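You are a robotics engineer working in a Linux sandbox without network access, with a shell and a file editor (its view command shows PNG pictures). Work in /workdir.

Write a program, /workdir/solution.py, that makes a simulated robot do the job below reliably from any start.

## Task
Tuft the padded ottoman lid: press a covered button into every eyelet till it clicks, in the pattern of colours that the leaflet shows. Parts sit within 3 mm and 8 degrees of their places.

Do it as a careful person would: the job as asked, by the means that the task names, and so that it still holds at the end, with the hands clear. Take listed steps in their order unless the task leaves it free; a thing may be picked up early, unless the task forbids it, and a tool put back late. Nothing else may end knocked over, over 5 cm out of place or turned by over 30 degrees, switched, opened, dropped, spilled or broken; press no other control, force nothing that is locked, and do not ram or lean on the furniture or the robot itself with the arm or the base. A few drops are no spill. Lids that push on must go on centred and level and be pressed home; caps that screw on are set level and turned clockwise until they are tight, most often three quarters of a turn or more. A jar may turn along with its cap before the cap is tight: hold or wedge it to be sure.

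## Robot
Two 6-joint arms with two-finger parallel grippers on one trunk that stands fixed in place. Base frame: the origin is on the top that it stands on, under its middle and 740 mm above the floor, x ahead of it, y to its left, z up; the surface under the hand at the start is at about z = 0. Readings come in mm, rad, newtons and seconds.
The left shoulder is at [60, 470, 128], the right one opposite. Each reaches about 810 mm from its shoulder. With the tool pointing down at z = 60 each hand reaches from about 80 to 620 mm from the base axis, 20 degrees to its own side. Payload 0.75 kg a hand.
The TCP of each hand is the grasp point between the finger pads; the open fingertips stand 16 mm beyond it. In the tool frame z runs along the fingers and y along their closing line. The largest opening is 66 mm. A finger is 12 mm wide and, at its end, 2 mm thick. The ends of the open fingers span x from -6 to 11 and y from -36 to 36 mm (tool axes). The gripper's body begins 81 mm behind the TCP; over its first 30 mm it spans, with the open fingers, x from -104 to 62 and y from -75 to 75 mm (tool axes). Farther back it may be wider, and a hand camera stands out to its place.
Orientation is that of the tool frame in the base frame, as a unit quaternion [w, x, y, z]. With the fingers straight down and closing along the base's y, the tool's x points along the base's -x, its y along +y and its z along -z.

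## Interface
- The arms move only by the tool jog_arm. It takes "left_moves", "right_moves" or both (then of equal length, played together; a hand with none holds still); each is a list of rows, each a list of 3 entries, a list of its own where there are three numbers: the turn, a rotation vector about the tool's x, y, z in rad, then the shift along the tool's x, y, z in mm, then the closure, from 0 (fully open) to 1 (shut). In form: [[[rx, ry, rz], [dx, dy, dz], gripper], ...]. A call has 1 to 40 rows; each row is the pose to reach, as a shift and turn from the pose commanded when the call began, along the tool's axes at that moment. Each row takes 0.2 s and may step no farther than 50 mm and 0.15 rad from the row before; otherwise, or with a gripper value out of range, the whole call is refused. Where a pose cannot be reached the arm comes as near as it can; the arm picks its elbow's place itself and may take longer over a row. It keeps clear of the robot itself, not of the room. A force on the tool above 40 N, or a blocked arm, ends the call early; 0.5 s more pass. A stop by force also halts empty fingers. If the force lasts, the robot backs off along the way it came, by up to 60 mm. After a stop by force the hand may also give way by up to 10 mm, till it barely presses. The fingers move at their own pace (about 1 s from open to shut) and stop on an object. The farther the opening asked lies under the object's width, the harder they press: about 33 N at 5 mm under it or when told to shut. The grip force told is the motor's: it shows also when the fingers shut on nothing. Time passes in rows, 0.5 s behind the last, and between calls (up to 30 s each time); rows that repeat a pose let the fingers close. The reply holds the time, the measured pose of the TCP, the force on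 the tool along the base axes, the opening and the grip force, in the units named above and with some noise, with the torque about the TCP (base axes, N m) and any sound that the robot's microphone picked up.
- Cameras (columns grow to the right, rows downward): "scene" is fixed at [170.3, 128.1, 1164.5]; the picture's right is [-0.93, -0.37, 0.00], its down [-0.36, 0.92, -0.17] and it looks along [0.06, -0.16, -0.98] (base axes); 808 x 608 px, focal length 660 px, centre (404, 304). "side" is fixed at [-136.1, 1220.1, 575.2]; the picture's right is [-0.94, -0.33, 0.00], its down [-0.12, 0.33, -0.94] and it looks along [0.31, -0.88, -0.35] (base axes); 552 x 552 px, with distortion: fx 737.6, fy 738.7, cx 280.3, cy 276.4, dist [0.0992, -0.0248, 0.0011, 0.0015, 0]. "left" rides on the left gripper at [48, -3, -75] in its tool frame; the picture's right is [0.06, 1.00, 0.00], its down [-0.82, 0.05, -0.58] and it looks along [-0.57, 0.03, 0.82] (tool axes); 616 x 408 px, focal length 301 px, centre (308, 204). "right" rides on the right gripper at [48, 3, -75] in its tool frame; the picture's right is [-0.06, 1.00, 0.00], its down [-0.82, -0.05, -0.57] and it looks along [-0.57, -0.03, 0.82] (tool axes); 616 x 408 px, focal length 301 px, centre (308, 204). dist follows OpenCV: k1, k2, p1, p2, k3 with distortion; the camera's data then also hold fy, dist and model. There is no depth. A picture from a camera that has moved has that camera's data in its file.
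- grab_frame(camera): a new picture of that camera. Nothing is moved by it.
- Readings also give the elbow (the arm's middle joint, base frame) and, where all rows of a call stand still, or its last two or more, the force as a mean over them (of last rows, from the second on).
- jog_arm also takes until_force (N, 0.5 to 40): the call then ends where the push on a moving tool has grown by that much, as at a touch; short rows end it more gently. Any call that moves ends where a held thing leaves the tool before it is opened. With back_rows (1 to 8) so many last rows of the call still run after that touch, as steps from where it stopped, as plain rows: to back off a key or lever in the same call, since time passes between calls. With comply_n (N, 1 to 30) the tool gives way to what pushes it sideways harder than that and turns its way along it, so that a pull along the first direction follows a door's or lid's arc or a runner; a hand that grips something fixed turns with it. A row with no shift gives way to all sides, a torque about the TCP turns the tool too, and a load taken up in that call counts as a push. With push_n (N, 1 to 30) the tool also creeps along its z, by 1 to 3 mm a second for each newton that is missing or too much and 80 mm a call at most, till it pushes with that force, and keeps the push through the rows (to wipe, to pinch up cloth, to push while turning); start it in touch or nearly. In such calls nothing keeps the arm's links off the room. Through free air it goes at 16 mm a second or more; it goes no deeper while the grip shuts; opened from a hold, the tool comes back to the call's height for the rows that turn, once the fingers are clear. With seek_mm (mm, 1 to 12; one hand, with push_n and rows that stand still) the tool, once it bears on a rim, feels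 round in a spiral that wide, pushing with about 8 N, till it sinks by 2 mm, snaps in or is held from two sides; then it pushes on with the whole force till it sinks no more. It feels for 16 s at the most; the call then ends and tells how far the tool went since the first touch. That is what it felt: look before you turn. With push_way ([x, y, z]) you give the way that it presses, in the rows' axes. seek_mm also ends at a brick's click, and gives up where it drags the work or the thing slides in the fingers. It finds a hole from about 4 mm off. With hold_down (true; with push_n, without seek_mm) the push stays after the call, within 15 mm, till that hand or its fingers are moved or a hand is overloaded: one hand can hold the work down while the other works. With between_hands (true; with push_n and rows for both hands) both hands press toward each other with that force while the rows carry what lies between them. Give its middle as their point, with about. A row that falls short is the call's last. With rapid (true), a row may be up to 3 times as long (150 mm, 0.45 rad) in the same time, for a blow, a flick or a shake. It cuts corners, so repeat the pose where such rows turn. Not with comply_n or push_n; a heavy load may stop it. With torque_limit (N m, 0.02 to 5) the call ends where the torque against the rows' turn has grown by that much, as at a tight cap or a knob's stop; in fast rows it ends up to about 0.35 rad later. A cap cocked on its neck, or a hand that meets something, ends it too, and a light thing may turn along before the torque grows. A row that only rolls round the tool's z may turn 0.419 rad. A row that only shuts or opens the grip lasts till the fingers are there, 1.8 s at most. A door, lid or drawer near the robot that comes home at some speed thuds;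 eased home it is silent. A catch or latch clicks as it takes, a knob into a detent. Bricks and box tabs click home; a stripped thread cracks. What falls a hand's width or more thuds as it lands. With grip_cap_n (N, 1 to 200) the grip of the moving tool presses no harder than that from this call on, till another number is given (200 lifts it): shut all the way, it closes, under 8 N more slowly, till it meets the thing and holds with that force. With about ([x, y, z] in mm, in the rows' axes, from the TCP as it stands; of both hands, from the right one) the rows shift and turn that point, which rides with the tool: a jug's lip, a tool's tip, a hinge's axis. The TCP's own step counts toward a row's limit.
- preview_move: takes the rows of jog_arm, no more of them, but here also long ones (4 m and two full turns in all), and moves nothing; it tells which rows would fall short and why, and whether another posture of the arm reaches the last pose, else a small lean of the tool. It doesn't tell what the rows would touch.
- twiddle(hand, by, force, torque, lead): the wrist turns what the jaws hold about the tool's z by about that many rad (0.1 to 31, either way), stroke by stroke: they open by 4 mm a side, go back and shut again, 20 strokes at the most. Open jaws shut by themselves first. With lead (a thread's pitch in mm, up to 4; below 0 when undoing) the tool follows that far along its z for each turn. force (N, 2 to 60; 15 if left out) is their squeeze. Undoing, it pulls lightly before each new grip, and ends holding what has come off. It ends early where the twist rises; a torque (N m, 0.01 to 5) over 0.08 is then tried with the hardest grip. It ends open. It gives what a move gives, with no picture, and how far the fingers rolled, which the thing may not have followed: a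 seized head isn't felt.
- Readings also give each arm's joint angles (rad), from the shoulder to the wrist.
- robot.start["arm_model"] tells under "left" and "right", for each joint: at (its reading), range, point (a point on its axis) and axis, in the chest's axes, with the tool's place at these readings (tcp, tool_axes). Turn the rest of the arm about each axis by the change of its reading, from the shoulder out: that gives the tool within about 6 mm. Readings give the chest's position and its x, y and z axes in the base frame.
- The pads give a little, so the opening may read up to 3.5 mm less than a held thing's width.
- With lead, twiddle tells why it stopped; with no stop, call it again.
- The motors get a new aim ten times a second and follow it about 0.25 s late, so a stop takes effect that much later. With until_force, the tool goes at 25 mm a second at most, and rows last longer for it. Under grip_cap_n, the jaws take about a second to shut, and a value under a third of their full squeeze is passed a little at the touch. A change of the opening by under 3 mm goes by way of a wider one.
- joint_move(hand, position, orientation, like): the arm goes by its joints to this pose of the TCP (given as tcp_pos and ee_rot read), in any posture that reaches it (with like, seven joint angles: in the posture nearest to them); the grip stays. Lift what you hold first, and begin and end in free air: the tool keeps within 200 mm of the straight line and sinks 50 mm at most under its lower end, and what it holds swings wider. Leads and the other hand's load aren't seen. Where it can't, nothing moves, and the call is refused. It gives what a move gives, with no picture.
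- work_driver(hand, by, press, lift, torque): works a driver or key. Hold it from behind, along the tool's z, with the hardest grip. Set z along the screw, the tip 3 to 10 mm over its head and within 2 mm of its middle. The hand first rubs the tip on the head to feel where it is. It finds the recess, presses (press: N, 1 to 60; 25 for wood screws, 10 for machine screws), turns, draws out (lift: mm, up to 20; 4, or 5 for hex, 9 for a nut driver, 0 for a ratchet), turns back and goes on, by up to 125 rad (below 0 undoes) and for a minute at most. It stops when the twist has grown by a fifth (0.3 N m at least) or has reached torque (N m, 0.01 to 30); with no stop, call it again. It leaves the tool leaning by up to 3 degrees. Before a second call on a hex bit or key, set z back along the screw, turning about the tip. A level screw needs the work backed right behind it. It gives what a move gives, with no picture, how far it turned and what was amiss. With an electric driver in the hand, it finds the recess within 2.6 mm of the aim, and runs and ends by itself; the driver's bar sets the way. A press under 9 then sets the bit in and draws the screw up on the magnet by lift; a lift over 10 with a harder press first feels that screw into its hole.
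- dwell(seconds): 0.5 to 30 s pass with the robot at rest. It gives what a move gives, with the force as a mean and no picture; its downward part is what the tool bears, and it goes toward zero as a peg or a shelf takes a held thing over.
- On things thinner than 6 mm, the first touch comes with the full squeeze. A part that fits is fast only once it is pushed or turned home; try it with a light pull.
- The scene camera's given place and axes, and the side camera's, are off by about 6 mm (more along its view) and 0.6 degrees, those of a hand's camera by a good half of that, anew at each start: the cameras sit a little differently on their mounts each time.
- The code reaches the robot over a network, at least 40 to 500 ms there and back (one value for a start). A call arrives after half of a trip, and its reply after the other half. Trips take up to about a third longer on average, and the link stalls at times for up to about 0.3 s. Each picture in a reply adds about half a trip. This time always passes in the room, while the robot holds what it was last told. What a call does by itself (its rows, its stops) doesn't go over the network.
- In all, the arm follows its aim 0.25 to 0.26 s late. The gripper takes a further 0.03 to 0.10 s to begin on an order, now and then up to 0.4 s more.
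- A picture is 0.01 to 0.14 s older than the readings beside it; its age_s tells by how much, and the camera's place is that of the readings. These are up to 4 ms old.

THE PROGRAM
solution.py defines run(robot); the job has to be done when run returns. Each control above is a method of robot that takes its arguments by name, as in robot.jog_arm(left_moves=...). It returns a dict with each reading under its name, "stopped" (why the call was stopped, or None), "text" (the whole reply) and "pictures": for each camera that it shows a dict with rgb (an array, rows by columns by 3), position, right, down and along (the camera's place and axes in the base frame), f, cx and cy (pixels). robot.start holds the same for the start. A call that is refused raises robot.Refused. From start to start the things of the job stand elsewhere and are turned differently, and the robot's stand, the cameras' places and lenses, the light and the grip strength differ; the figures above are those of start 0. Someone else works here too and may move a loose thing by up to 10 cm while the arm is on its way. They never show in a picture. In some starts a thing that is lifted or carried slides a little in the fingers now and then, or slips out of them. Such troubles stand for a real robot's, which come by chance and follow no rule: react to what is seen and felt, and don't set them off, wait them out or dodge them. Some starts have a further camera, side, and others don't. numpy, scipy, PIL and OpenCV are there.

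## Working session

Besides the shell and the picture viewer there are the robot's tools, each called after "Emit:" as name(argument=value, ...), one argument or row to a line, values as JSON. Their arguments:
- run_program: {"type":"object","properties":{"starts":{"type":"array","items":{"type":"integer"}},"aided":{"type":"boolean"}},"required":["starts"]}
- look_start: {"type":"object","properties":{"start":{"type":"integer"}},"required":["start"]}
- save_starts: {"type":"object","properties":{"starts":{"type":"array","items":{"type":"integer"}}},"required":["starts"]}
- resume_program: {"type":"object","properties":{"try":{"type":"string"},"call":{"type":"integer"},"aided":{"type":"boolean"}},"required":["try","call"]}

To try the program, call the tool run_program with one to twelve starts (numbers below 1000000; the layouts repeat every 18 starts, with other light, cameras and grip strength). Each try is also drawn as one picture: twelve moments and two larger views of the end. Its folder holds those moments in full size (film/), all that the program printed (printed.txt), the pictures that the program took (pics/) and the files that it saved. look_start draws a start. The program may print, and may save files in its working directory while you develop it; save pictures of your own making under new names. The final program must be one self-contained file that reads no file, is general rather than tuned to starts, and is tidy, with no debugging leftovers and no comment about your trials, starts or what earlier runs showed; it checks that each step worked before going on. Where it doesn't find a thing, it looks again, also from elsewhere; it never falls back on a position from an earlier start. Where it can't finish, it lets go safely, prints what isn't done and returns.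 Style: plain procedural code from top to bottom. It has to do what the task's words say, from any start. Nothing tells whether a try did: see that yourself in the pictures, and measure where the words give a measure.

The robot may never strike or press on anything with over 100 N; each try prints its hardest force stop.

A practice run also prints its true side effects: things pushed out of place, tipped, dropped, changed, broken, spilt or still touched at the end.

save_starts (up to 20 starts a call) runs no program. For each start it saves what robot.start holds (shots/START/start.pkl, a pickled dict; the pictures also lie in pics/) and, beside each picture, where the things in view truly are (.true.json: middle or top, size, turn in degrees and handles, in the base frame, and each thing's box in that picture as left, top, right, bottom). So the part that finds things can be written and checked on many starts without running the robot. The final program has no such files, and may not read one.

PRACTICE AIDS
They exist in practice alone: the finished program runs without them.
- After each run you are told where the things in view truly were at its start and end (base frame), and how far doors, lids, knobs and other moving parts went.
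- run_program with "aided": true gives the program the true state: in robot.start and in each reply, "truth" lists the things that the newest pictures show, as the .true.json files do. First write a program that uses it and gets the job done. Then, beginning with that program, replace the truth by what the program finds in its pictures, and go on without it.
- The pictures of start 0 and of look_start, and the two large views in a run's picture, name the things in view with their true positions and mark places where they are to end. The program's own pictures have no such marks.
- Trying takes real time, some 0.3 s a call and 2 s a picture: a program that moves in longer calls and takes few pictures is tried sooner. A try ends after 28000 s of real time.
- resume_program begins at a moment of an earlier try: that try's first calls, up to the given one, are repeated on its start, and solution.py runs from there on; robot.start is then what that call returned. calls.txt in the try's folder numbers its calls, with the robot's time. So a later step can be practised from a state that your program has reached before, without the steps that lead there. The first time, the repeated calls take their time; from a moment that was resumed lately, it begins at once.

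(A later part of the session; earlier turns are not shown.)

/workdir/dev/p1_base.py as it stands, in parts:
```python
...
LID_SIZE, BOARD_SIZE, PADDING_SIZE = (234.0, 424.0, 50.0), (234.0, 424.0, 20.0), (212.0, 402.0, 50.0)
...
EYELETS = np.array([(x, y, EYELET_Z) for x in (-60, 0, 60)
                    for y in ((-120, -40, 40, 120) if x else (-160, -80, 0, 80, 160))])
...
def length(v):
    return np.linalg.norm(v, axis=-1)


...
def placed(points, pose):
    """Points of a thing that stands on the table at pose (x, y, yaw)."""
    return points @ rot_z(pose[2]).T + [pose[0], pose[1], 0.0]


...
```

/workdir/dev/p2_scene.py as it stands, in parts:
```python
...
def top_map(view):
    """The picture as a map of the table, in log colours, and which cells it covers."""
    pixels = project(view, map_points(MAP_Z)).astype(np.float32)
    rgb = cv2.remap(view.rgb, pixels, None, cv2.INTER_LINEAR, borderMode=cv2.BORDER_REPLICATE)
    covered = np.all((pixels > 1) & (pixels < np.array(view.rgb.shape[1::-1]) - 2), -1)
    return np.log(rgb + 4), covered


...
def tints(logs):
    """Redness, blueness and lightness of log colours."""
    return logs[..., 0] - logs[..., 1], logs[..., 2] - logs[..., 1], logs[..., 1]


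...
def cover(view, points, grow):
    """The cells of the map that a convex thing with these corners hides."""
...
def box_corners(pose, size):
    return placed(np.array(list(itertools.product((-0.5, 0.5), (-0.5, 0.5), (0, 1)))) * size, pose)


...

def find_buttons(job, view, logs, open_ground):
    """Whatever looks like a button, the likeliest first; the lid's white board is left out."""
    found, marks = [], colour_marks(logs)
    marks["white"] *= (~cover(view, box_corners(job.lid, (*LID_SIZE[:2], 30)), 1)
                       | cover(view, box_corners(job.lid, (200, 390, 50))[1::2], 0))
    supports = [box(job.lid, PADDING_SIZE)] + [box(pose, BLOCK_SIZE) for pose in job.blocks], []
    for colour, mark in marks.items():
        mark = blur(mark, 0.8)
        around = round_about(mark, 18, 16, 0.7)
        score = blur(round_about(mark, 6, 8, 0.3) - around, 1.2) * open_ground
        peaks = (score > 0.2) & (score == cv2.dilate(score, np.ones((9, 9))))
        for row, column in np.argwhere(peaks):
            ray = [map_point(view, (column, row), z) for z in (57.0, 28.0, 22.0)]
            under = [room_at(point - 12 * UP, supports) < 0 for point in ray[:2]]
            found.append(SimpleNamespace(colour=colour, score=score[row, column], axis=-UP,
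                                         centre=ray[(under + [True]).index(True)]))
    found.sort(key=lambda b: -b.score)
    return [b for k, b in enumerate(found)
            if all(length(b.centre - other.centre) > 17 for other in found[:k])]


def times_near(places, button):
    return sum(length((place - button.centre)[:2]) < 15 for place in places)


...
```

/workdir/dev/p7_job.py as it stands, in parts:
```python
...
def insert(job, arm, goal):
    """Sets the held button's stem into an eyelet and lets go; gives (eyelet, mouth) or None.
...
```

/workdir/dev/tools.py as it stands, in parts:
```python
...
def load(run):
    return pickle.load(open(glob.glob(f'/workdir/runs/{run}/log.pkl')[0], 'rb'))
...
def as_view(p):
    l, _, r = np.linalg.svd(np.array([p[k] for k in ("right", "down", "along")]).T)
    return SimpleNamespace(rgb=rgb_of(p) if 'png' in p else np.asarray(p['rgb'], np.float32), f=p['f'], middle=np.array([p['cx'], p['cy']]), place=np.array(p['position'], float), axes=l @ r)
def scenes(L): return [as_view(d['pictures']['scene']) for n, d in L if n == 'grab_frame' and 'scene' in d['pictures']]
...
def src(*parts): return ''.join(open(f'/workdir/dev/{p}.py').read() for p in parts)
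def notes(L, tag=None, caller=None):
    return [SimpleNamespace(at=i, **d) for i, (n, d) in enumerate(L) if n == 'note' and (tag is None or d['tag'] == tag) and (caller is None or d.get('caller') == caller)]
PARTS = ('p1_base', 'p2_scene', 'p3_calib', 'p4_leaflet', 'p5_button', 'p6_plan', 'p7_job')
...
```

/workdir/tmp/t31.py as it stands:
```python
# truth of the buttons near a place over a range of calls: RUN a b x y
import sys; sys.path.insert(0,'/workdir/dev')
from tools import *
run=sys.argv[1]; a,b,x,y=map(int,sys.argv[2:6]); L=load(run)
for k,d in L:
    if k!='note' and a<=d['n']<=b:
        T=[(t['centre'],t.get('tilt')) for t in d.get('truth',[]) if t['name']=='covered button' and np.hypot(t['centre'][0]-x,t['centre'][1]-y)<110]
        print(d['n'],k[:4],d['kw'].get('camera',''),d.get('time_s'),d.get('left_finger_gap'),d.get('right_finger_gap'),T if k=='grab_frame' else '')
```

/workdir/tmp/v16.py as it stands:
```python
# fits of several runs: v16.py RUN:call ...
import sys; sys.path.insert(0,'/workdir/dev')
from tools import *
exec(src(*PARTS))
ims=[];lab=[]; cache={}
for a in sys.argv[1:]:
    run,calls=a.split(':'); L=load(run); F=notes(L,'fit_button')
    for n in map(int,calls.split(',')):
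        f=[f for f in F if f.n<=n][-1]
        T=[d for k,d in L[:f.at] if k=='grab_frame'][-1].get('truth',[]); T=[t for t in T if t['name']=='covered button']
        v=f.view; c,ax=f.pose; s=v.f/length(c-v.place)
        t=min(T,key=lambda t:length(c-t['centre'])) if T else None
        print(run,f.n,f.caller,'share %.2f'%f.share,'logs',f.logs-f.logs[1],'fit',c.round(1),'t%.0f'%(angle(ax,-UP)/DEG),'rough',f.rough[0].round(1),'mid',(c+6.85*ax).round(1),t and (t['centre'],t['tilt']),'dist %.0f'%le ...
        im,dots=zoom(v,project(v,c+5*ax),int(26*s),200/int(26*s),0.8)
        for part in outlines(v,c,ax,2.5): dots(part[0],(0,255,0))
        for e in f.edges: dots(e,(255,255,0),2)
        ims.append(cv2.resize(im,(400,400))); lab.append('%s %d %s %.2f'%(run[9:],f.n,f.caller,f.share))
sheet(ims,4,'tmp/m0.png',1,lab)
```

Emit:
run_program(
  starts=[1044,1047,1048,1050,1055,1059],
  aided=true,
)

```text
start 1044: the program ran to its end; ended at 1714 s after 698 calls; force stops 0; side effects: none; picture: runs/019_start1044/film.png
truly, at the start (base frame, mm): padded ottoman lid middle [345.0, 0.0, 25.0], turned -90.0 degrees; covered button middle [458.0, 324.0, 20.0], turned 129.0 degrees; covered button middle [110.0, -63.0, 15.0], turned 82.0 degrees; covered button middle [173.0, 191.0, 15.0], turned -50.0 degrees; covered button middle [265.0, 231.0, 13.0], turned -12.0 degrees; covered button middle [495.0, -251.0, 16.0], turned -127.0 degrees; covered button middle [537.0, 257.0, 15.0], turned -40.0 degrees; covered button middle [247.0, 390.0, 15.0], turned -150.0 degrees; covered button middle [130.0, -248.0, 15.0], turned 120.0 degrees; covered button middle [185.0, -436.0, 15.0], turned 69.0 degrees; covered button middle [441.0, 435.0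, 15.0], turned -166.0 degrees; covered button middle [499.0, -406.0, 15.0], turned -172.0 degrees; covered button middle [183.0, -245.0, 15.0], turned -64.0 degrees; covered button middle [180.0, 330.0, 15.0], turned -116.0 degrees; button block middle [345.0, -305.0, 11.0], turned -90.0 degrees; leaflet middle [599.0, -72.0, 133.0], turned -89.0 degrees
truly, at the end (base frame, mm): padded ottoman lid middle [345.0, 0.0, 25.0], turned -90.0 degrees; covered button middle [345.0, -160.0, 39.0], turned -53.0 degrees; covered button middle [345.0, 80.0, 39.0], turned 125.0 degrees; covered button middle [345.0, 160.0, 39.0], turned -23.0 degrees; covered button middle [345.0, -80.0, 39.0], turned 48.0 degrees; covered button middle [345.0, 0.0, 39.0], turned -39.0 degrees; covered button middle [405.0, 120.0, 39.0], turned -68.0 degrees; covered button middle [285.0, 120.0, 39.0], turned 86.0 degrees; covered button middle [285.0, -40.0, 39.0], turned 134.0 degrees; covered button middle [405.0, 40.0, 39.0], turned -71.0 degrees; covered button middle [285.0, 40.0, 39.0], turned 153.0 degrees; covered button middle [405.0, -40.0, 39.0], turned 179.0 degrees; covered button middle [285.0, -120.0, 39.0], turned -78.0 degrees; covered button middle [405.0, -120.0, 39.0], turned 61.0 degrees; painted drawer middle [290.0, 700.0, 85.0], turned -90.0 degrees; corner block middle [160.0, -700.0, 18.0], turned -180.0 degrees
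Done: every button has clicked into its eyelet.
t 1713 real 2068 turns 29 fails ['  58  148 pick False left [ 1.  0. 12.] ', ' 102  271 hover None', ' 329  827 hover None', ' 456 1119 hover None', ' 527 1272 hover None']

start 1047: the program ran to its end; ended at 1158 s after 538 calls; force stops 0; side effects: none; picture: runs/019_start1047/film.png
truly, at the start (base frame, mm): padded ottoman lid middle [386.0, 23.0, 25.0], turned -90.0 degrees; covered button middle [171.0, 6.0, 15.0], turned 92.0 degrees; covered button middle [225.0, -173.0, 15.0], turned 86.0 degrees; covered button middle [239.0, 13.0, 15.0], turned 0.0 degrees; covered button middle [609.0, 276.0, 15.0], turned -38.0 degrees; covered button middle [110.0, -334.0, 15.0], turned 15.0 degrees; covered button middle [529.0, 319.0, 15.0], turned 16.0 degrees; covered button middle [214.0, 190.0, 15.0], turned -52.0 degrees; covered button middle [261.0, -234.0, 21.0], turned -140.0 degrees; covered button middle [124.0, -279.0, 10.0], turned 66.0 degrees; covered button middle [524.0, 278.0, 10.0], turned -143.0 degrees; covered button middle [308.0, -411.0, 15.0], turned 95.0 degrees; covered button middle [467.0, -330.0, 15.0], turned -96.0 degrees; covered button middle [136.0, 293.0, 15.0], turned 131.0 degrees; button block middle [320.0, -283.0, 11.0], turned -86.0 degrees; button block middle [335.0, 309.0, 11.0], turned -88.0 degrees
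truly, at the end (base frame, mm): padded ottoman lid middle [386.0, 23.0, 25.0], turned -91.0 degrees; covered button middle [386.0, 23.0, 39.0], turned 97.0 degrees; covered button middle [325.0, -96.0, 39.0], turned 99.0 degrees; covered button middle [387.0, 183.0, 39.0], turned 14.0 degrees; covered button middle [385.0, -57.0, 39.0], turned -73.0 degrees; covered button middle [385.0, -137.0, 39.0], turned -107.0 degrees; covered button middle [447.0, 143.0, 39.0], turned -16.0 degrees; covered button middle [327.0, 144.0, 39.0], turned -50.0 degrees; covered button middle [326.0, -16.0, 39.0], turned -59.0 degrees; covered button middle [446.0, -17.0, 39.0], turned 87.0 degrees; covered button middle [326.0, 64.0, 39.0], turned -50.0 degrees; covered button middle [446.0, 63.0, 39.0], turned 39.0 degrees; covered button middle [445.0, -97.0, 39.0], turned 53.0 degrees; covered button middle [387.0, 103.0, 39.0], turned -86.0 degrees; painted drawer middle [290.0, 700.0, 85.0], turned -90.0 degrees; corner block middle [160.0, -700.0, 18.0], turned 180.0 degrees
Done: every button has clicked into its eyelet.
t 1158 real 1442 turns 22 fails ['  88  195 hover None', ' 228  498 hover None', ' 237  523 pick False right [ 1.   0.  14', ' 381  829 hover None', ' 447  962 hover None']

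start 1048: the program ran to its end; ended at 1111 s after 489 calls; force stops 0; side effects: none; picture: runs/019_start1048/film.png
truly, at the start (base frame, mm): padded ottoman lid middle [359.0, -6.0, 25.0], turned -92.0 degrees; covered button middle [209.0, 417.0, 15.0], turned 140.0 degrees; covered button middle [123.0, -142.0, 15.0], turned 4.0 degrees; covered button middle [359.0, 395.0, 15.0], turned 122.0 degrees; covered button middle [465.0, 399.0, 15.0], turned -123.0 degrees; covered button middle [347.0, -431.0, 15.0], turned 124.0 degrees; covered button middle [272.0, 402.0, 15.0], turned 27.0 degrees; covered button middle [117.0, 270.0, 15.0], turned -145.0 degrees; covered button middle [190.0, -170.0, 15.0], turned 135.0 degrees; covered button middle [136.0, -218.0, 15.0], turned -126.0 degrees; covered button middle [125.0, 85.0, 15.0], turned 22.0 degrees; covered button middle [292.0, -445.0, 15.0], turned -49.0 degrees; covered button middle [185.0, 27.0, 15.0], turned -170.0 degrees; covered button middle [530.0, 259.0, 15.0], turned 98.0 degrees; button block middle [345.0, 305.0, 11.0], turned -90.0 degrees; thumb nut middle [330.0, 480.0, 8.0], turned 90.0 degrees
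truly, at the end (base frame, mm): padded ottoman lid middle [359.0, -6.0, 25.0], turned -92.0 degrees; covered button middle [359.0, -6.0, 39.0], turned -20.0 degrees; covered button middle [415.0, -128.0, 39.0], turned -16.0 degrees; covered button middle [364.0, 154.0, 39.0], turned 104.0 degrees; covered button middle [295.0, -124.0, 39.0], turned -32.0 degrees; covered button middle [353.0, -166.0, 39.0], turned 122.0 degrees; covered button middle [302.0, 116.0, 39.0], turned -2.0 degrees; covered button middle [361.0, 74.0, 39.0], turned -131.0 degrees; covered button middle [417.0, -48.0, 39.0], turned 68.0 degrees; covered button middle [297.0, -44.0, 39.0], turned -153.0 degrees; covered button middle [300.0, 36.0, 39.0], turned -2.0 degrees; covered button middle [420.0, 32.0, 39.0], turned -20.0 degrees; covered button middle [356.0, -86.0, 39.0], turned 158.0 degrees; covered button middle [422.0, 112.0, 39.0], turned 74.0 degrees; painted drawer middle [290.0, 700.0, 85.0], turned -90.0 degrees; corner block middle [160.0, -700.0, 18.0], turned 180.0 degrees
Done: every button has clicked into its eyelet.
t 1110 real 1375 turns 20 fails ['  86  200 hover None', ' 224  494 hover None', ' 351  768 hover None', ' 366  802 measure_hold False [ 0.3 -0.  ', ' 393  862 hover None']

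start 1050: the program ran to its end; ended at 1359 s after 604 calls; force stops 0; side effects: none; picture: runs/019_start1050/film.png
truly, at the start (base frame, mm): padded ottoman lid middle [372.0, -4.0, 25.0], turned -87.0 degrees; covered button middle [157.0, 316.0, 15.0], turned -8.0 degrees; covered button middle [136.0, -199.0, 15.0], turned -102.0 degrees; covered button middle [192.0, 206.0, 15.0], turned 18.0 degrees; covered button middle [355.0, 374.0, 13.0], turned -180.0 degrees; covered button middle [183.0, 2.0, 15.0], turned -151.0 degrees; covered button middle [484.0, 259.0, 15.0], turned 94.0 degrees; covered button middle [568.0, 294.0, 15.0], turned -164.0 degrees; covered button middle [483.0, -345.0, 15.0], turned 100.0 degrees; covered button middle [161.0, -309.0, 15.0], turned -12.0 degrees; covered button middle [192.0, 103.0, 15.0], turned -84.0 degrees; covered button middle [496.0, -262.0, 15.0], turned -100.0 degrees; covered button middle [295.0, -475.0, 15.0], turned -127.0 degrees; covered button middle [193.0, 390.0, 15.0], turned 52.0 degrees; button block middle [328.0, 297.0, 11.0], turned -88.0 degrees; button block middle [345.0, -305.0, 11.0], turned -90.0 degrees
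truly, at the end (base frame, mm): padded ottoman lid middle [377.0, -11.0, 25.0], turned -88.0 degrees; covered button middle [377.0, -11.0, 39.0], turned -79.0 degrees; covered button middle [322.0, -134.0, 39.0], turned -86.0 degrees; covered button middle [371.0, 149.0, 39.0], turned 12.0 degrees; covered button middle [381.0, -91.0, 39.0], turned 61.0 degrees; covered button middle [384.0, -171.0, 39.0], turned -125.0 degrees; covered button middle [374.0, 69.0, 39.0], turned -163.0 degrees; covered button middle [432.0, 111.0, 39.0], turned 163.0 degrees; covered button middle [436.0, 31.0, 39.0], turned 141.0 degrees; covered button middle [319.0, -54.0, 39.0], turned -65.0 degrees; covered button middle [316.0, 26.0, 39.0], turned -99.0 degrees; covered button middle [439.0, -49.0, 39.0], turned -33.0 degrees; covered button middle [442.0, -129.0, 39.0], turned 164.0 degrees; covered button middle [312.0, 106.0, 39.0], turned 110.0 degrees; painted drawer middle [290.0, 700.0, 85.0], turned -90.0 degrees; corner block middle [160.0, -700.0, 18.0], turned -180.0 degrees
Not done: no button is pressed home for white at eyelet 1, blue at eyelet 2, blue at eyelet 3, white at eyelet 4, white at eyelet 6, red at eyelet 7, white at eyelet 8, red at eyelet 9, white at eyelet 10, blue at eyelet 11, blue at eyelet 12, white at eyelet 13.
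t 1359 real 1712 turns 27 fails ['  87  190 hover None', ' 204  424 hover None', ' 359  790 hover None', ' 454 1010 hover None', ' 462 1032 inspect False right white [277', ' 471 1052 inspect False right white [ 28', ' 482 1080 inspect False right white [271', ' 496 1112 pick False left [ 1.   0.  14.', ' 509 1144 pick False left [ 1.   0.  14.', ' 588 1329 find_mouth None']

start 1055: the program ran to its end; ended at 1172 s after 545 calls; force stops 0; side effects: none; picture: runs/019_start1055/film.png
truly, at the start (base frame, mm): padded ottoman lid middle [343.0, -77.0, 25.0], turned -91.0 degrees; covered button middle [614.0, 163.0, 15.0], turned 94.0 degrees; covered button middle [495.0, -445.0, 15.0], turned 43.0 degrees; covered button middle [354.0, 329.0, 15.0], turned -5.0 degrees; covered button middle [118.0, -34.0, 15.0], turned -22.0 degrees; covered button middle [350.0, -501.0, 15.0], turned 68.0 degrees; covered button middle [502.0, 232.0, 15.0], turned 96.0 degrees; covered button middle [518.0, 143.0, 15.0], turned -27.0 degrees; covered button middle [84.0, -325.0, 15.0], turned -163.0 degrees; covered button middle [207.0, -331.0, 15.0], turned -91.0 degrees; covered button middle [108.0, 199.0, 15.0], turned -92.0 degrees; covered button middle [217.0, -514.0, 15.0], turned -59.0 degrees; covered button middle [282.0, -504.0, 15.0], turned -120.0 degrees; covered button middle [217.0, 309.0, 15.0], turned 141.0 degrees; button block middle [345.0, -405.0, 11.0], turned -90.0 degrees; button block middle [345.0, 205.0, 11.0], turned -90.0 degrees
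truly, at the end (base frame, mm): padded ottoman lid middle [343.0, -77.0, 25.0], turned -91.0 degrees; covered button middle [343.0, -77.0, 39.0], turned 149.0 degrees; covered button middle [400.0, -199.0, 39.0], turned 71.0 degrees; covered button middle [347.0, 83.0, 39.0], turned -63.0 degrees; covered button middle [341.0, -157.0, 39.0], turned -60.0 degrees; covered button middle [339.0, -237.0, 39.0], turned 138.0 degrees; covered button middle [286.0, 44.0, 39.0], turned 62.0 degrees; covered button middle [406.0, 41.0, 39.0], turned -41.0 degrees; covered button middle [282.0, -116.0, 39.0], turned -118.0 degrees; covered button middle [402.0, -119.0, 39.0], turned -10.0 degrees; covered button middle [284.0, -36.0, 39.0], turned -50.0 degrees; covered button middle [404.0, -39.0, 39.0], turned 114.0 degrees; covered button middle [280.0, -196.0, 39.0], turned -42.0 degrees; covered button middle [345.0, 3.0, 39.0], turned 37.0 degrees; painted drawer middle [292.0, 598.0, 85.0], turned -88.0 degrees; corner block middle [160.0, -800.0, 18.0], turned 180.0 degrees
Done: every button has clicked into its eyelet.
t 1172 real 1473 turns 23 fails ['  86  188 hover None', ' 223  462 hover None', ' 280  582 pick False left [ 1.  0. 12.] ', ' 346  710 hover None', ' 450  956 hover None']

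start 1059: the program ran to its end; ended at 1318 s after 563 calls; force stops 0; side effects: none; picture: runs/019_start1059/film.png
truly, at the start (base frame, mm): padded ottoman lid middle [353.0, -12.0, 25.0], turned -92.0 degrees; covered button middle [128.0, 189.0, 15.0], turned 153.0 degrees; covered button middle [302.0, -434.0, 15.0], turned 27.0 degrees; covered button middle [594.0, 287.0, 15.0], turned -73.0 degrees; covered button middle [490.0, 294.0, 15.0], turned -142.0 degrees; covered button middle [237.0, -358.0, 21.0], turned 50.0 degrees; covered button middle [497.0, 386.0, 15.0], turned -113.0 degrees; covered button middle [433.0, 408.0, 15.0], turned -106.0 degrees; covered button middle [112.0, -85.0, 15.0], turned -120.0 degrees; covered button middle [508.0, -322.0, 15.0], turned -134.0 degrees; covered button middle [117.0, 310.0, 15.0], turned 23.0 degrees; covered button middle [167.0, -264.0, 15.0], turned -136.0 degrees; covered button middle [405.0, -421.0, 15.0], turned 56.0 degrees; covered button middle [272.0, 393.0, 15.0], turned -150.0 degrees; button block middle [345.0, -305.0, 11.0], turned -90.0 degrees; button block middle [345.0, 305.0, 11.0], turned -90.0 degrees
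truly, at the end (base frame, mm): padded ottoman lid middle [353.0, -12.0, 25.0], turned -92.0 degrees; covered button middle [359.0, 148.0, 39.0], turned -150.0 degrees; covered button middle [350.0, -92.0, 39.0], turned -34.0 degrees; covered button middle [353.0, -12.0, 39.0], turned -41.0 degrees; covered button middle [418.0, 106.0, 39.0], turned -171.0 degrees; covered button middle [347.0, -172.0, 39.0], turned -42.0 degrees; covered button middle [298.0, 110.0, 39.0], turned -179.0 degrees; covered button middle [356.0, 68.0, 39.0], turned -132.0 degrees; covered button middle [415.0, 26.0, 39.0], turned -43.0 degrees; covered button middle [412.0, -54.0, 39.0], turned -94.0 degrees; covered button middle [295.0, 30.0, 39.0], turned 107.0 degrees; covered button middle [292.0, -50.0, 39.0], turned -149.0 degrees; covered button middle [289.0, -129.0, 39.0], turned 115.0 degrees; covered button middle [409.0, -134.0, 39.0], turned 72.0 degrees; painted drawer middle [290.0, 700.0, 85.0], turned -90.0 degrees; corner block middle [160.0, -700.0, 18.0], turned -180.0 degrees
Done: every button has clicked into its eyelet.
t 1317 real 1586 turns 24 fails ['  80  197 pick False left [ 1.  0. 12.] ', '  95  231 hover None', ' 271  645 hover None', ' 388  896 hover None', ' 469 1083 hover None']
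```

```bash
cd /workdir; export OMP_NUM_THREADS=1; python3 tmp/tr.py 019_start1050 | tail -n 13| cut -c1-200; cat > tmp/t33.py <<'E'
import sys; sys.path.insert(0,'/workdir/dev')
from tools import *
L=load(sys.argv[1]); last=None
for k,d in L:
    if k=='grab_frame':
        T=[t for t in d.get('truth',[]) if 'ottoman' in t['name']]
        if T and (last is None or np.abs(np.array(T[0]['centre'])-last).max()>1): last=np.array(T[0]['centre']); print(d['n'],d['kw'],last)
E
python3 tmp/t33.py 019_start1050; python3 tmp/t31.py 019_start1050 450 530 290 100 | grep grab | cut -c1-200
```

```text
363 w [ 138 -198  22] Ir:t0 d0 m28 Pl30 m28 H0 d0 d7 PRESS
394 w [354 384 22] Il:t98 d0 m74 Pl75X LAY m77 d5
413 w [152 118 22] Ir:t59 d0 m30 Pl30 m30 H5 d0 d9 PRESS
441 w [ 298 -474  22] Ir:t0 d1 m23 Pr23 DROP [ -6.2 -12.2   7.9] HNone
457 w [277.2 27.3 57 ] IF
466 w [ 283 -130.6  57 ] IF
475 w [271.3 107.3 57 ] IF
486 w [265.5 181.4 57 ] Il:t1 d-1 Pl23!F(46.4)
499 w [265.5 181.4 57 ] Il:t2 d0 Pl45!F(45.5)
512 w [ 413.7 -111.1  57 ] Ir:t95 d0 m93 Pr90X LAY m94 d3
530 w [154 -40 22] Ir:t58 d-3 m29 Pr30 m31 H9 d1 d8 PRESS
555 w [407.8 89.8 57 ] Il:t93 d0 PlE0X LAY d5
571 w [156  4 22] Ir:t59 d-3 m30 Pl30 m30 mouthF m30 H7 d0 d7 PRESS
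5 {'camera': 'scene'} [372.  -4.  25.]
512 {'camera': 'scene'} [377. -11.  25.]
451 grab right None None None [([364.0, 156.0, 39.0], 0), ([310.0, 33.0, 39.0], 0), ([306.0, 113.0, 39.0], 0)]
457 grab scene None None None [([364.0, 156.0, 39.0], 0), ([310.0, 33.0, 39.0], 0), ([306.0, 113.0, 39.0], 0)]
460 grab right None None None [([364.0, 156.0, 39.0], 0), ([310.0, 33.0, 39.0], 0), ([306.0, 113.0, 39.0], 0)]
462 grab right None None None [([364.0, 156.0, 39.0], 0), ([310.0, 33.0, 39.0], 0), ([306.0, 113.0, 39.0], 0)]
466 grab scene None None None [([364.0, 156.0, 39.0], 0), ([310.0, 33.0, 39.0], 0), ([306.0, 113.0, 39.0], 0)]
469 grab right None None None [([364.0, 156.0, 39.0], 0), ([310.0, 33.0, 39.0], 0), ([306.0, 113.0, 39.0], 0)]
471 grab right None None None [([364.0, 156.0, 39.0], 0), ([310.0, 33.0, 39.0], 0), ([306.0, 113.0, 39.0], 0)]
475 grab scene None None None [([364.0, 156.0, 39.0], 0), ([310.0, 33.0, 39.0], 0), ([306.0, 113.0, 39.0], 0)]
479 grab right None None None [([364.0, 156.0, 39.0], 0), ([310.0, 33.0, 39.0], 0), ([306.0, 113.0, 39.0], 0)]
482 grab right None None None [([364.0, 156.0, 39.0], 0), ([310.0, 33.0, 39.0], 0), ([306.0, 113.0, 39.0], 0)]
486 grab scene None None None [([364.0, 156.0, 39.0], 0), ([310.0, 33.0, 39.0], 0), ([306.0, 113.0, 39.0], 0)]
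489 grab left None None None [([364.0, 156.0, 39.0], 0), ([310.0, 33.0, 39.0], 0), ([306.0, 113.0, 39.0], 0)]
491 grab left None None None [([364.0, 156.0, 39.0], 0), ([310.0, 33.0, 39.0], 0), ([306.0, 113.0, 39.0], 0)]
499 grab scene None None None [([364.0, 155.0, 39.0], 0), ([310.0, 32.0, 39.0], 0), ([306.0, 112.0, 39.0], 0)]
501 grab left None None None [([364.0, 155.0, 39.0], 0), ([310.0, 32.0, 39.0], 0), ([306.0, 112.0, 39.0], 0)]
503 grab left None None None [([364.0, 155.0, 39.0], 0), ([310.0, 32.0, 39.0], 0), ([306.0, 112.0, 39.0], 0)]
512 grab scene None None None [([371.0, 149.0, 39.0], 0), ([316.0, 26.0, 39.0], 0), ([312.0, 106.0, 39.0], 0)]
514 grab right None None None [([371.0, 149.0, 39.0], 0), ([316.0, 26.0, 39.0], 0), ([312.0, 106.0, 39.0], 0)]
516 grab right None None None [([371.0, 149.0, 39.0], 0), ([316.0, 26.0, 39.0], 0), ([312.0, 106.0, 39.0], 0)]
521 grab right None None None [([371.0, 149.0, 39.0], 0), ([316.0, 26.0, 39.0], 0), ([312.0, 106.0, 39.0], 0)]
523 grab right None None None [([371.0, 149.0, 39.0], 0), ([316.0, 26.0, 39.0], 0), ([312.0, 106.0, 39.0], 0)]
530 grab scene None None None [([371.0, 149.0, 39.0], 0), ([316.0, 26.0, 39.0], 0), ([312.0, 106.0, 39.0], 0)]
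```

```bash
cd /workdir; export OMP_NUM_THREADS=1; python3 tmp/v16.py 019_start1050:460,469,489,491,501,503,514,557 | cut -c1-190; cp tmp/m0.png tmp/m1.png; cat tmp/v9.py | head -30; python3 tmp/v9.py 019_start1050 457 486 | cut -c1-300
```

```text
019_start1050 460 inspect share 0.33 logs [ 0.01  0.   -0.01] fit [276.8  28.8  63.4] t0 rough [276.8  28.8  63.4] mid [276.9  28.9  56.5] ([310.0, 33.0, 39.0], 0) dist 167
019_start1050 469 inspect share 0.40 logs [ 0.01  0.   -0.01] fit [ 285.4 -128.6   65.3] t0 rough [ 285.4 -128.6   65.3] mid [ 285.4 -128.6   58.5] ([318.0, -126.0, 39.0], 0) dist 166
019_start1050 489 inspect share 0.46 logs [ 0.    0.   -0.01] fit [269.1 184.   50.2] t1 rough [269.1 184.   50.2] mid [269.1 184.   43.3] ([306.0, 113.0, 39.0], 0) dist 181
019_start1050 491 pick share 0.45 logs [ 0.    0.   -0.01] fit [266.5 184.3  46. ] t1 rough [266.5 184.3  46. ] mid [266.4 184.3  39.1] ([306.0, 113.0, 39.0], 0) dist 135
019_start1050 501 inspect share 0.47 logs [ 0.01  0.   -0.  ] fit [266.2 183.1  47.3] t2 rough [266.2 183.1  47.3] mid [266.4 183.1  40.4] ([306.0, 112.0, 39.0], 0) dist 210
019_start1050 503 pick share 0.44 logs [-0.01  0.   -0.01] fit [265.2 183.2  44.5] t7 rough [265.2 183.2  44.5] mid [264.4 183.5  37.7] ([306.0, 112.0, 39.0], 0) dist 122
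019_start1050 514 inspect share 0.80 logs [-0.03  0.    0.1 ] fit [ 408.8 -109.6   51.7] t95 rough [ 408.8 -109.6   51.7] mid [ 408.1 -116.3   52.2] ([408.0, -119.0, 53.0], 97) dist 177
019_start1050 557 inspect share 0.75 logs [-0.04  0.    0.11] fit [406.5  92.6  49.3] t93 rough [406.5  92.6  49.3] mid [413.3  92.5  49.7] ([415.0, 89.0, 53.0], 97) dist 178
# survey pictures with the found things drawn: v9.py RUN call...
import sys; sys.path.insert(0,'/workdir/dev')
from tools import *
exec(src(*PARTS))
L=load(sys.argv[1]); S=scenes(L); N=notes(L,'survey'); ims=[]; lab=[]
for n in map(int,sys.argv[2:]):
    k=max(i for i,s in enumerate(N) if s.n<=n); v=S[k]; job=N[k].job
    if job.scene is not None: v.place,v.axes=job.scene
    im=cv2.resize(u8(255*(v.rgb/255)**.8),None,fx=1.6,fy=1.6,interpolation=cv2.INTER_CUBIC)
    def P(p): return np.round((project(v,p)+.5)*1.6-.5).astype(np.int32)
    for pose,size,col in [(job.lid,LID_SIZE,(0,255,0))]+[(b,BLOCK_SIZE,(255,255,0)) for b in job.blocks]+[(p,s,(255,0,255)) for p,s in job.clutter]:
        cv2.polylines(im,[cv2.convexHull(P(box_corners(pose,np.array(size))[0::2]))],True,col,1)
    cv2.polylines(im,[P(placed(np.array([on_leaflet(-210,0),on_leaflet(210,0),on_leaflet(210,300),on_leaflet(-210,300)]),job.leaflet))],True,(0,255,255),1)
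    for b in job.loose:
        cv2.circle(im,tuple(P(b.centre).tolist()),16,(0,255,0),1); cv2.putText(im,'%s%.1f'%(b.colour[0],b.score),tuple((P(b.centre)+[14,-8]).tolist()),0,.45,(0,255,0),1)
    ims.append(im); lab.append(str(N[k].n)); print(N[k].n,[(np.round(p),s) for p,s in job.clutter])
sheet(ims,1 if len(ims)<3 else 2,'tmp/m0.png',1 if len(ims)<3 else .75,lab)
457 [(array([251., 483.,   0.]), array([28., 28., 25.])), (array([326., 483.,   0.]), array([32., 28., 25.])), (array([315., 670.,   0.]), array([150., 230., 270.])), (array([595., 596.,   0.]), array([156., 208., 270.]))]
486 [(array([ 241., -684.,    0.]), array([24.,  8., 25.])), (array([251., 483.,   0.]), array([28., 28., 25.])), (array([326., 483.,   0.]), array([32., 28., 25.])), (array([314., 670.,   0.]), array([152., 230., 270.])), (array([594., 596.,   0.]), array([158., 208., 270.]))]
```

View /workdir/tmp/m1.png

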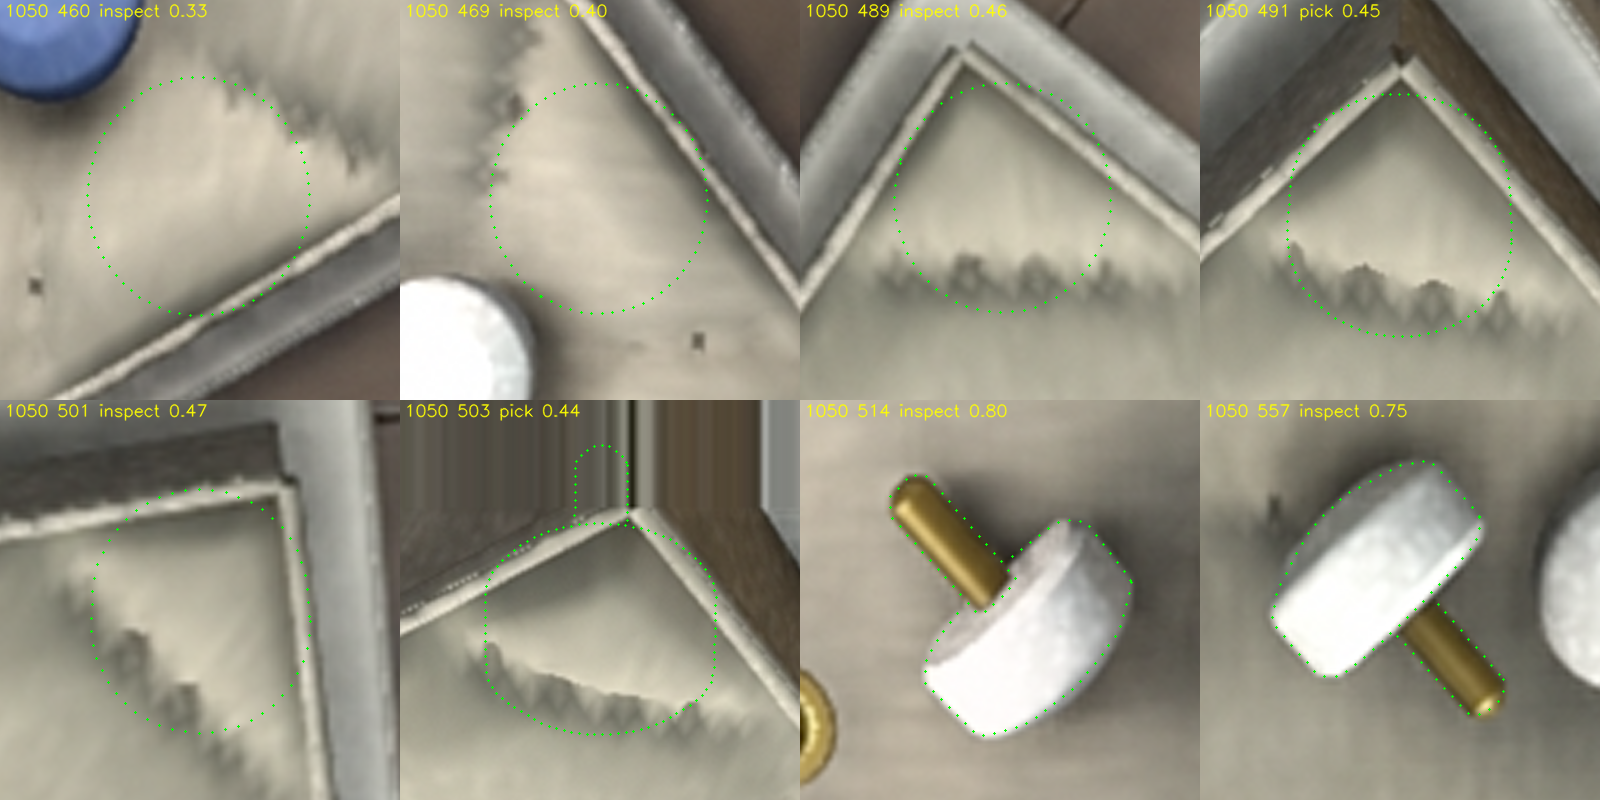

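View /workdir/tmp/m0.png

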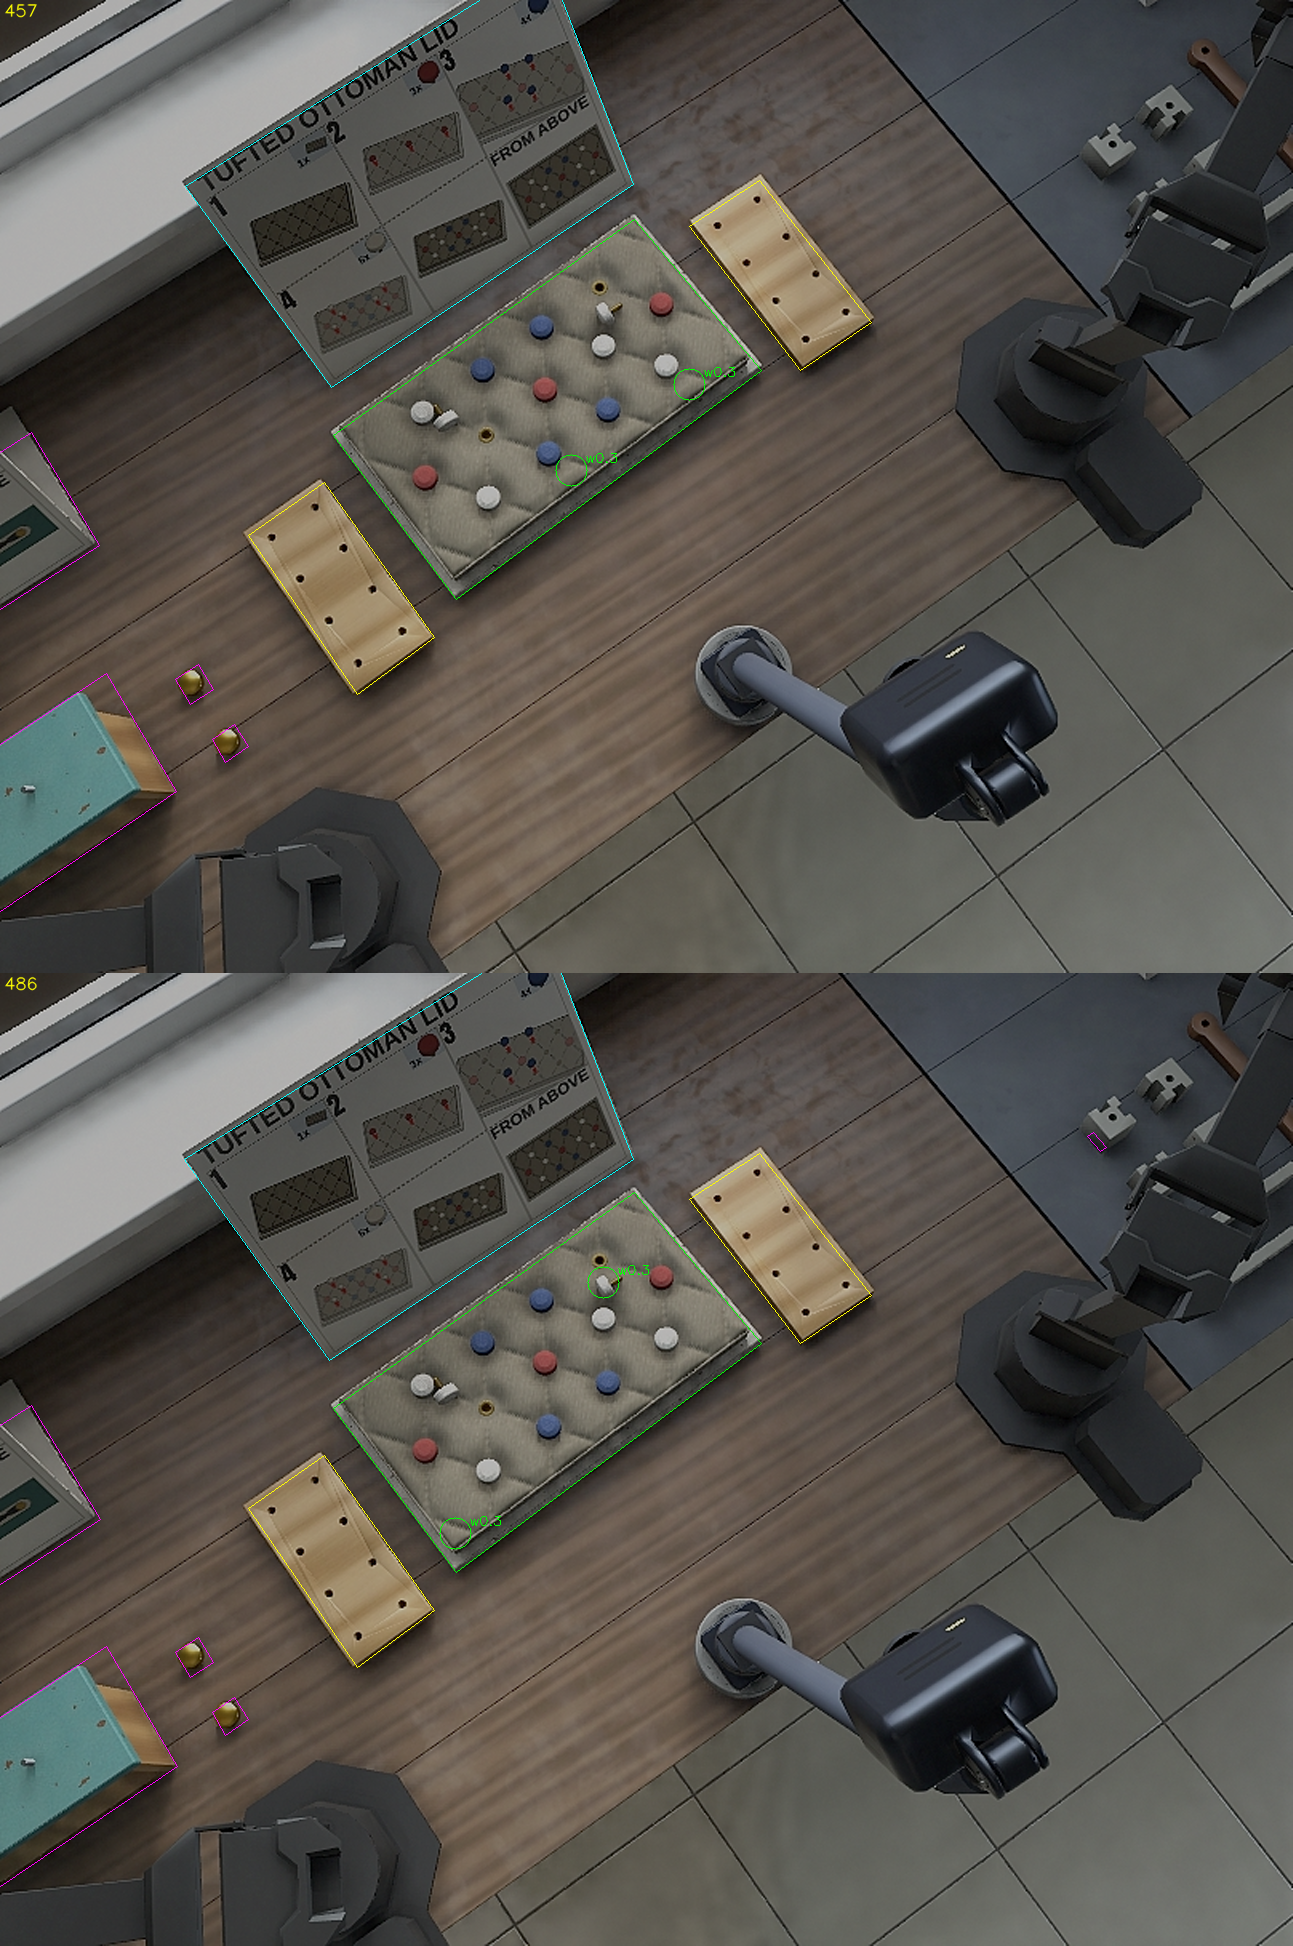

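```bash
cd /workdir; export OMP_NUM_THREADS=1 OPENBLAS_NUM_THREADS=1; cat > tmp/ds2.py <<'E'
# scene surveys with truth, as maps
import sys; sys.path.insert(0,'/workdir/dev')
from tools import *
exec(src(*PARTS))
out=[]
for run in sys.argv[1:]:
    L=load(run); S=[(i,d) for i,(k,d) in enumerate(L) if k=='grab_frame' and 'scene' in d['pictures']]; N=notes(L,'survey')
    for j,((i,d),s) in enumerate(zip(S,N)):
        job=s.job
        if job.pattern is None: continue
        T=np.array([t['centre'] for t in d['truth'] if t['name']=='covered button'])
        onlid=(T[:,2]>43).any()
        if onlid or j%6==5: out.append((run,d['n'],d['pictures']['scene'],job,T))
pickle.dump(out,open('tmp/scenes.pkl','wb')); print(len(out))
E
python3 tmp/ds2.py $(ls -d runs/01[789]_*|xargs -n1 basename); cat > tmp/ev2.py <<'E'
import sys; sys.path.insert(0,'/workdir/dev')
from tools import *
from multiprocessing import Pool
exec(src(*PARTS))
if len(sys.argv)>1: exec(open(sys.argv[1]).read())
D=pickle.load(open('tmp/scenes.pkl','rb'))
def one(k):
    run,n,p,job,T=D[k]; v=as_view(p); v.place,v.axes=job.scene
    logs,covered=top_map(v); logs-=np.median(logs[cover(v,box_corners(job.lid,(150,340,45)),0)],0)
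    B=find_buttons(job,v,logs,cover(v,box_corners(job.lid,LID_SIZE),0))
    seats=placed(EYELETS,job.lid)[job.seated]
    B=[b for b in B if not times_near(seats,b)]
    real=[]; used=set()
    for t in T[T[:,2]>43]:
        m=[b for b in B if length((b.centre-t)[:2])<18]
        real.append((round(max([b.score for b in m],default=0),2),m[0].colour[0] if m else '?',run[9:],n)); used|={id(b) for b in m}
    fake=[(round(b.score,2),b.colour[0],run[9:],n) for b in B if id(b) not in used and length(T[:,:2]-b.centre[:2]).min()>16]
    return real,fake
with Pool(2) as p: R=p.map(one,range(len(D)))
real=sorted(r for x in R for r in x[0]); fake=sorted((r for x in R for r in x[1]),reverse=True)
f=lambda L:' '.join('%.2f%s:%s/%d'%r for r in L)
print('real',len(real),'missed',sum(r[0]==0 for r in real),'white median %.2f'%np.median([r[0] for r in real if r[1] in 'w?']),f(real[:40:2])); print('fake',len(fake),f(fake[:10]))
E
python3 tmp/ev2.py
```

```text
122
real 54 missed 0 white median 0.42 0.30w:1050/363 0.33w:1050/394 0.33w:1050/466 0.33w:1050/499 0.34w:1050/475 0.34w:1050/499 0.37w:1050/466 0.37w:1050/555 0.41w:1050/512 0.42w:1050/512 0.42w:1055/435 0.43w:1055/398 0.43w:1055/454 0.50w:1059/521 0.52w:1059/473 0.67w:1047/408 0.67w:1047/471 0.68w:1047/495 0.76w:1048/354 0.79w:1048/415
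fake 374 0.50w:9/128 0.44w:1050/413 0.43w:9/270 0.43w:1047/514 0.43w:1047/408 0.43w:1047/241 0.42w:1047/471 0.42w:1047/385 0.42w:1047/232 0.41w:1050/207
```

```bash
cd /workdir; export OMP_NUM_THREADS=1 OPENBLAS_NUM_THREADS=1; cat > tmp/mk.py <<'E'
import sys
s=open('/workdir/dev/p2_scene.py').read(); s=s[s.index('def find_buttons'):s.index('def times_near')]
i=s.index('    marks["white"] *='); j=s.index('    supports')
print(s[:i]+'''    light = tints(logs)[2]
    on_cloth = %s
    marks["white"] = np.where(cover(view, box_corners(job.lid, (200, 390, 50))[1::2], 0), on_cloth,
                              marks["white"] * ~cover(view, box_corners(job.lid, (*LID_SIZE[:2], 30)), 1))
'''%sys.argv[1]+s[j:])
E
for e in "np.clip(5*(light - blur(light, 20 / CELL) - 0.12), 0, 1.2)" "np.clip(6*(light - blur(light, 20 / CELL) - 0.17), 0, 1.2)" "np.clip(8*tints(logs)[1], 0, 1.2)*np.clip(5*(light - blur(light, 20 / CELL)), 0, 1)" "np.clip(4*(light - blur(light, 20 / CELL) - 0.15+2*np.minimum(tints(logs)[1],0.15)), 0, 1.2)*(light>-0.2)"; do python3 tmp/mk.py "$e" > tmp/var.py; echo "$e"; python3 tmp/ev2.py tmp/var.py | cut -c1-330; done
```

```text
np.clip(5*(light - blur(light, 20 / CELL) - 0.12), 0, 1.2)
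real 54 missed 0 white median 0.61 0.45w:1050/394 0.45w:1050/457 0.45w:1050/466 0.45w:1050/486 0.46w:1050/441 0.46w:1050/475 0.46w:1050/512 0.51w:1050/512 0.51w:1050/555 0.57w:1059/473 0.57w:1059/521 0.65w:1055/398 0.65w:1055/435 0.65w:1055/472 0.66w:1055/374 0.79w:1047/385 0.79w:1047/471 0.80w:1047/450 0.81r:1059/99 0.87r:1055/
fake 1405 0.90w:1050/486 0.90w:1050/475 0.90w:1050/466 0.90w:1050/457 0.90w:1050/441 0.90w:1050/363 0.90w:1050/246 0.90w:1050/207 0.89w:1050/413 0.89w:1050/394
np.clip(6*(light - blur(light, 20 / CELL) - 0.17), 0, 1.2)
real 54 missed 0 white median 0.61 0.45w:1050/457 0.45w:1050/486 0.46w:1050/394 0.46w:1050/441 0.51w:1050/512 0.51w:1050/555 0.54w:1050/486 0.55w:1050/466 0.55w:1059/473 0.55w:1059/521 0.59w:1050/499 0.63w:1055/472 0.64w:1055/374 0.64w:1055/415 0.64w:1055/454 0.77w:1047/408 0.78w:1047/471 0.79w:1047/450 0.81r:1059/99 0.86w:1048/
fake 931 0.93w:1050/486 0.93w:1050/475 0.93w:1050/466 0.93w:1050/457 0.93w:1050/441 0.92w:1050/363 0.92w:1050/246 0.92w:1050/207 0.91w:1050/499 0.91w:1050/413
np.clip(8*tints(logs)[1], 0, 1.2)*np.clip(5*(light - blur(light, 20 / CELL)), 0, 1)
real 54 missed 0 white median 0.37 0.27w:1050/441 0.28w:1050/475 0.29w:1050/363 0.29w:1050/413 0.31w:1050/499 0.33w:1050/530 0.34w:1050/466 0.34w:1050/512 0.35w:1050/457 0.35w:1059/473 0.36w:1055/501 0.37w:1055/415 0.37w:1055/472 0.38w:1055/374 0.40w:1047/471 0.41w:1047/408 0.41w:1047/495 0.43w:1047/434 0.48w:1047/450 0.52w:1048
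fake 0 
np.clip(4*(light - blur(light, 20 / CELL) - 0.15+2*np.minimum(tints(logs)[1],0.15)), 0, 1.2)*(light>-0.2)
real 54 missed 0 white median 0.67 0.49w:1050/466 0.50w:1050/394 0.50w:1050/441 0.50w:1050/475 0.54w:1050/499 0.54w:1050/555 0.60w:1050/475 0.61w:1050/457 0.64w:1050/512 0.65w:1059/495 0.66w:1059/473 0.67w:1055/415 0.67w:1055/454 0.68w:1055/349 0.71w:1050/499 0.83b:1050/207 0.83w:1047/408 0.83w:1047/495 0.85w:1047/434 0.87r:1055
fake 607 0.76w:1050/207 0.74w:1050/246 0.72w:1050/475 0.72w:1050/363 0.71w:1050/394 0.70w:7/270 0.70w:1050/466 0.70w:1050/413 0.69w:1050/499 0.69w:1050/486
```

```bash
cd /workdir; export OMP_NUM_THREADS=1 OPENBLAS_NUM_THREADS=1; for e in "np.clip(14*tints(logs)[1], 0, 1.2)*np.clip(6*(light - blur(light, 20 / CELL)), 0, 1.2)" "np.clip(14*tints(logs)[1]+0.2, 0, 1.2)*np.clip(7*(light - blur(light, 20 / CELL)), 0, 1.2)" "np.clip(20*tints(logs)[1], 0, 1.2)*np.clip(8*(light - blur(light, 20 / CELL)), 0, 1.2)"; do python3 tmp/mk.py "$e" > tmp/var.py; echo "$e"; python3 tmp/ev2.py tmp/var.py | cut -c1-250; done
```

```text
np.clip(14*tints(logs)[1], 0, 1.2)*np.clip(6*(light - blur(light, 20 / CELL)), 0, 1.2)
real 54 missed 0 white median 0.72 0.55w:1050/441 0.56w:1050/486 0.57w:1050/413 0.57w:1050/466 0.62w:1050/499 0.64w:1050/555 0.65w:1059/521 0.68w:1050/466 0.69w:1050/457 0.69w:1055/454 0.71w:1050/475 0.72w:1055/374 0.72w:1055/415 0.73w:1055/472 0.79w
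fake 22 0.39w:1059/99 0.34w:1059/234 0.31w:1059/99 0.30w:1059/99 0.28w:1059/275 0.27w:1059/99 0.26w:16/123 0.25w:16/123 0.25w:1059/234 0.25w:1059/234
np.clip(14*tints(logs)[1]+0.2, 0, 1.2)*np.clip(7*(light - blur(light, 20 / CELL)), 0, 1.2)
real 54 missed 0 white median 0.77 0.56w:1050/363 0.57w:1050/441 0.58w:1050/413 0.58w:1050/486 0.64w:1050/499 0.65w:1050/555 0.73w:1050/457 0.73w:1050/475 0.75w:1059/521 0.77w:1055/374 0.77w:1055/435 0.77w:1055/501 0.78w:1055/398 0.79w:1059/473 0.80w
fake 181 0.55w:1059/99 0.49w:1059/234 0.44w:1059/275 0.43w:1059/99 0.40w:16/123 0.39w:1059/234 0.38w:1059/99 0.38w:1021/226 0.37w:1021/226 0.36w:1021/226
np.clip(20*tints(logs)[1], 0, 1.2)*np.clip(8*(light - blur(light, 20 / CELL)), 0, 1.2)
real 54 missed 0 white median 0.81 0.59w:1050/363 0.59w:1050/475 0.60w:1050/466 0.61w:1050/457 0.67w:1050/530 0.68w:1050/499 0.73w:1050/457 0.73w:1050/486 0.78w:1050/512 0.80w:1059/521 0.81w:1055/374 0.81w:1055/501 0.82w:1055/398 0.83w:1055/415 0.84w
fake 160 0.55w:1059/99 0.47w:1059/234 0.45w:1021/226 0.44w:1059/99 0.44w:1059/99 0.44w:1021/226 0.40w:1021/226 0.39w:16/123 0.39w:1059/275 0.37w:1059/234
```

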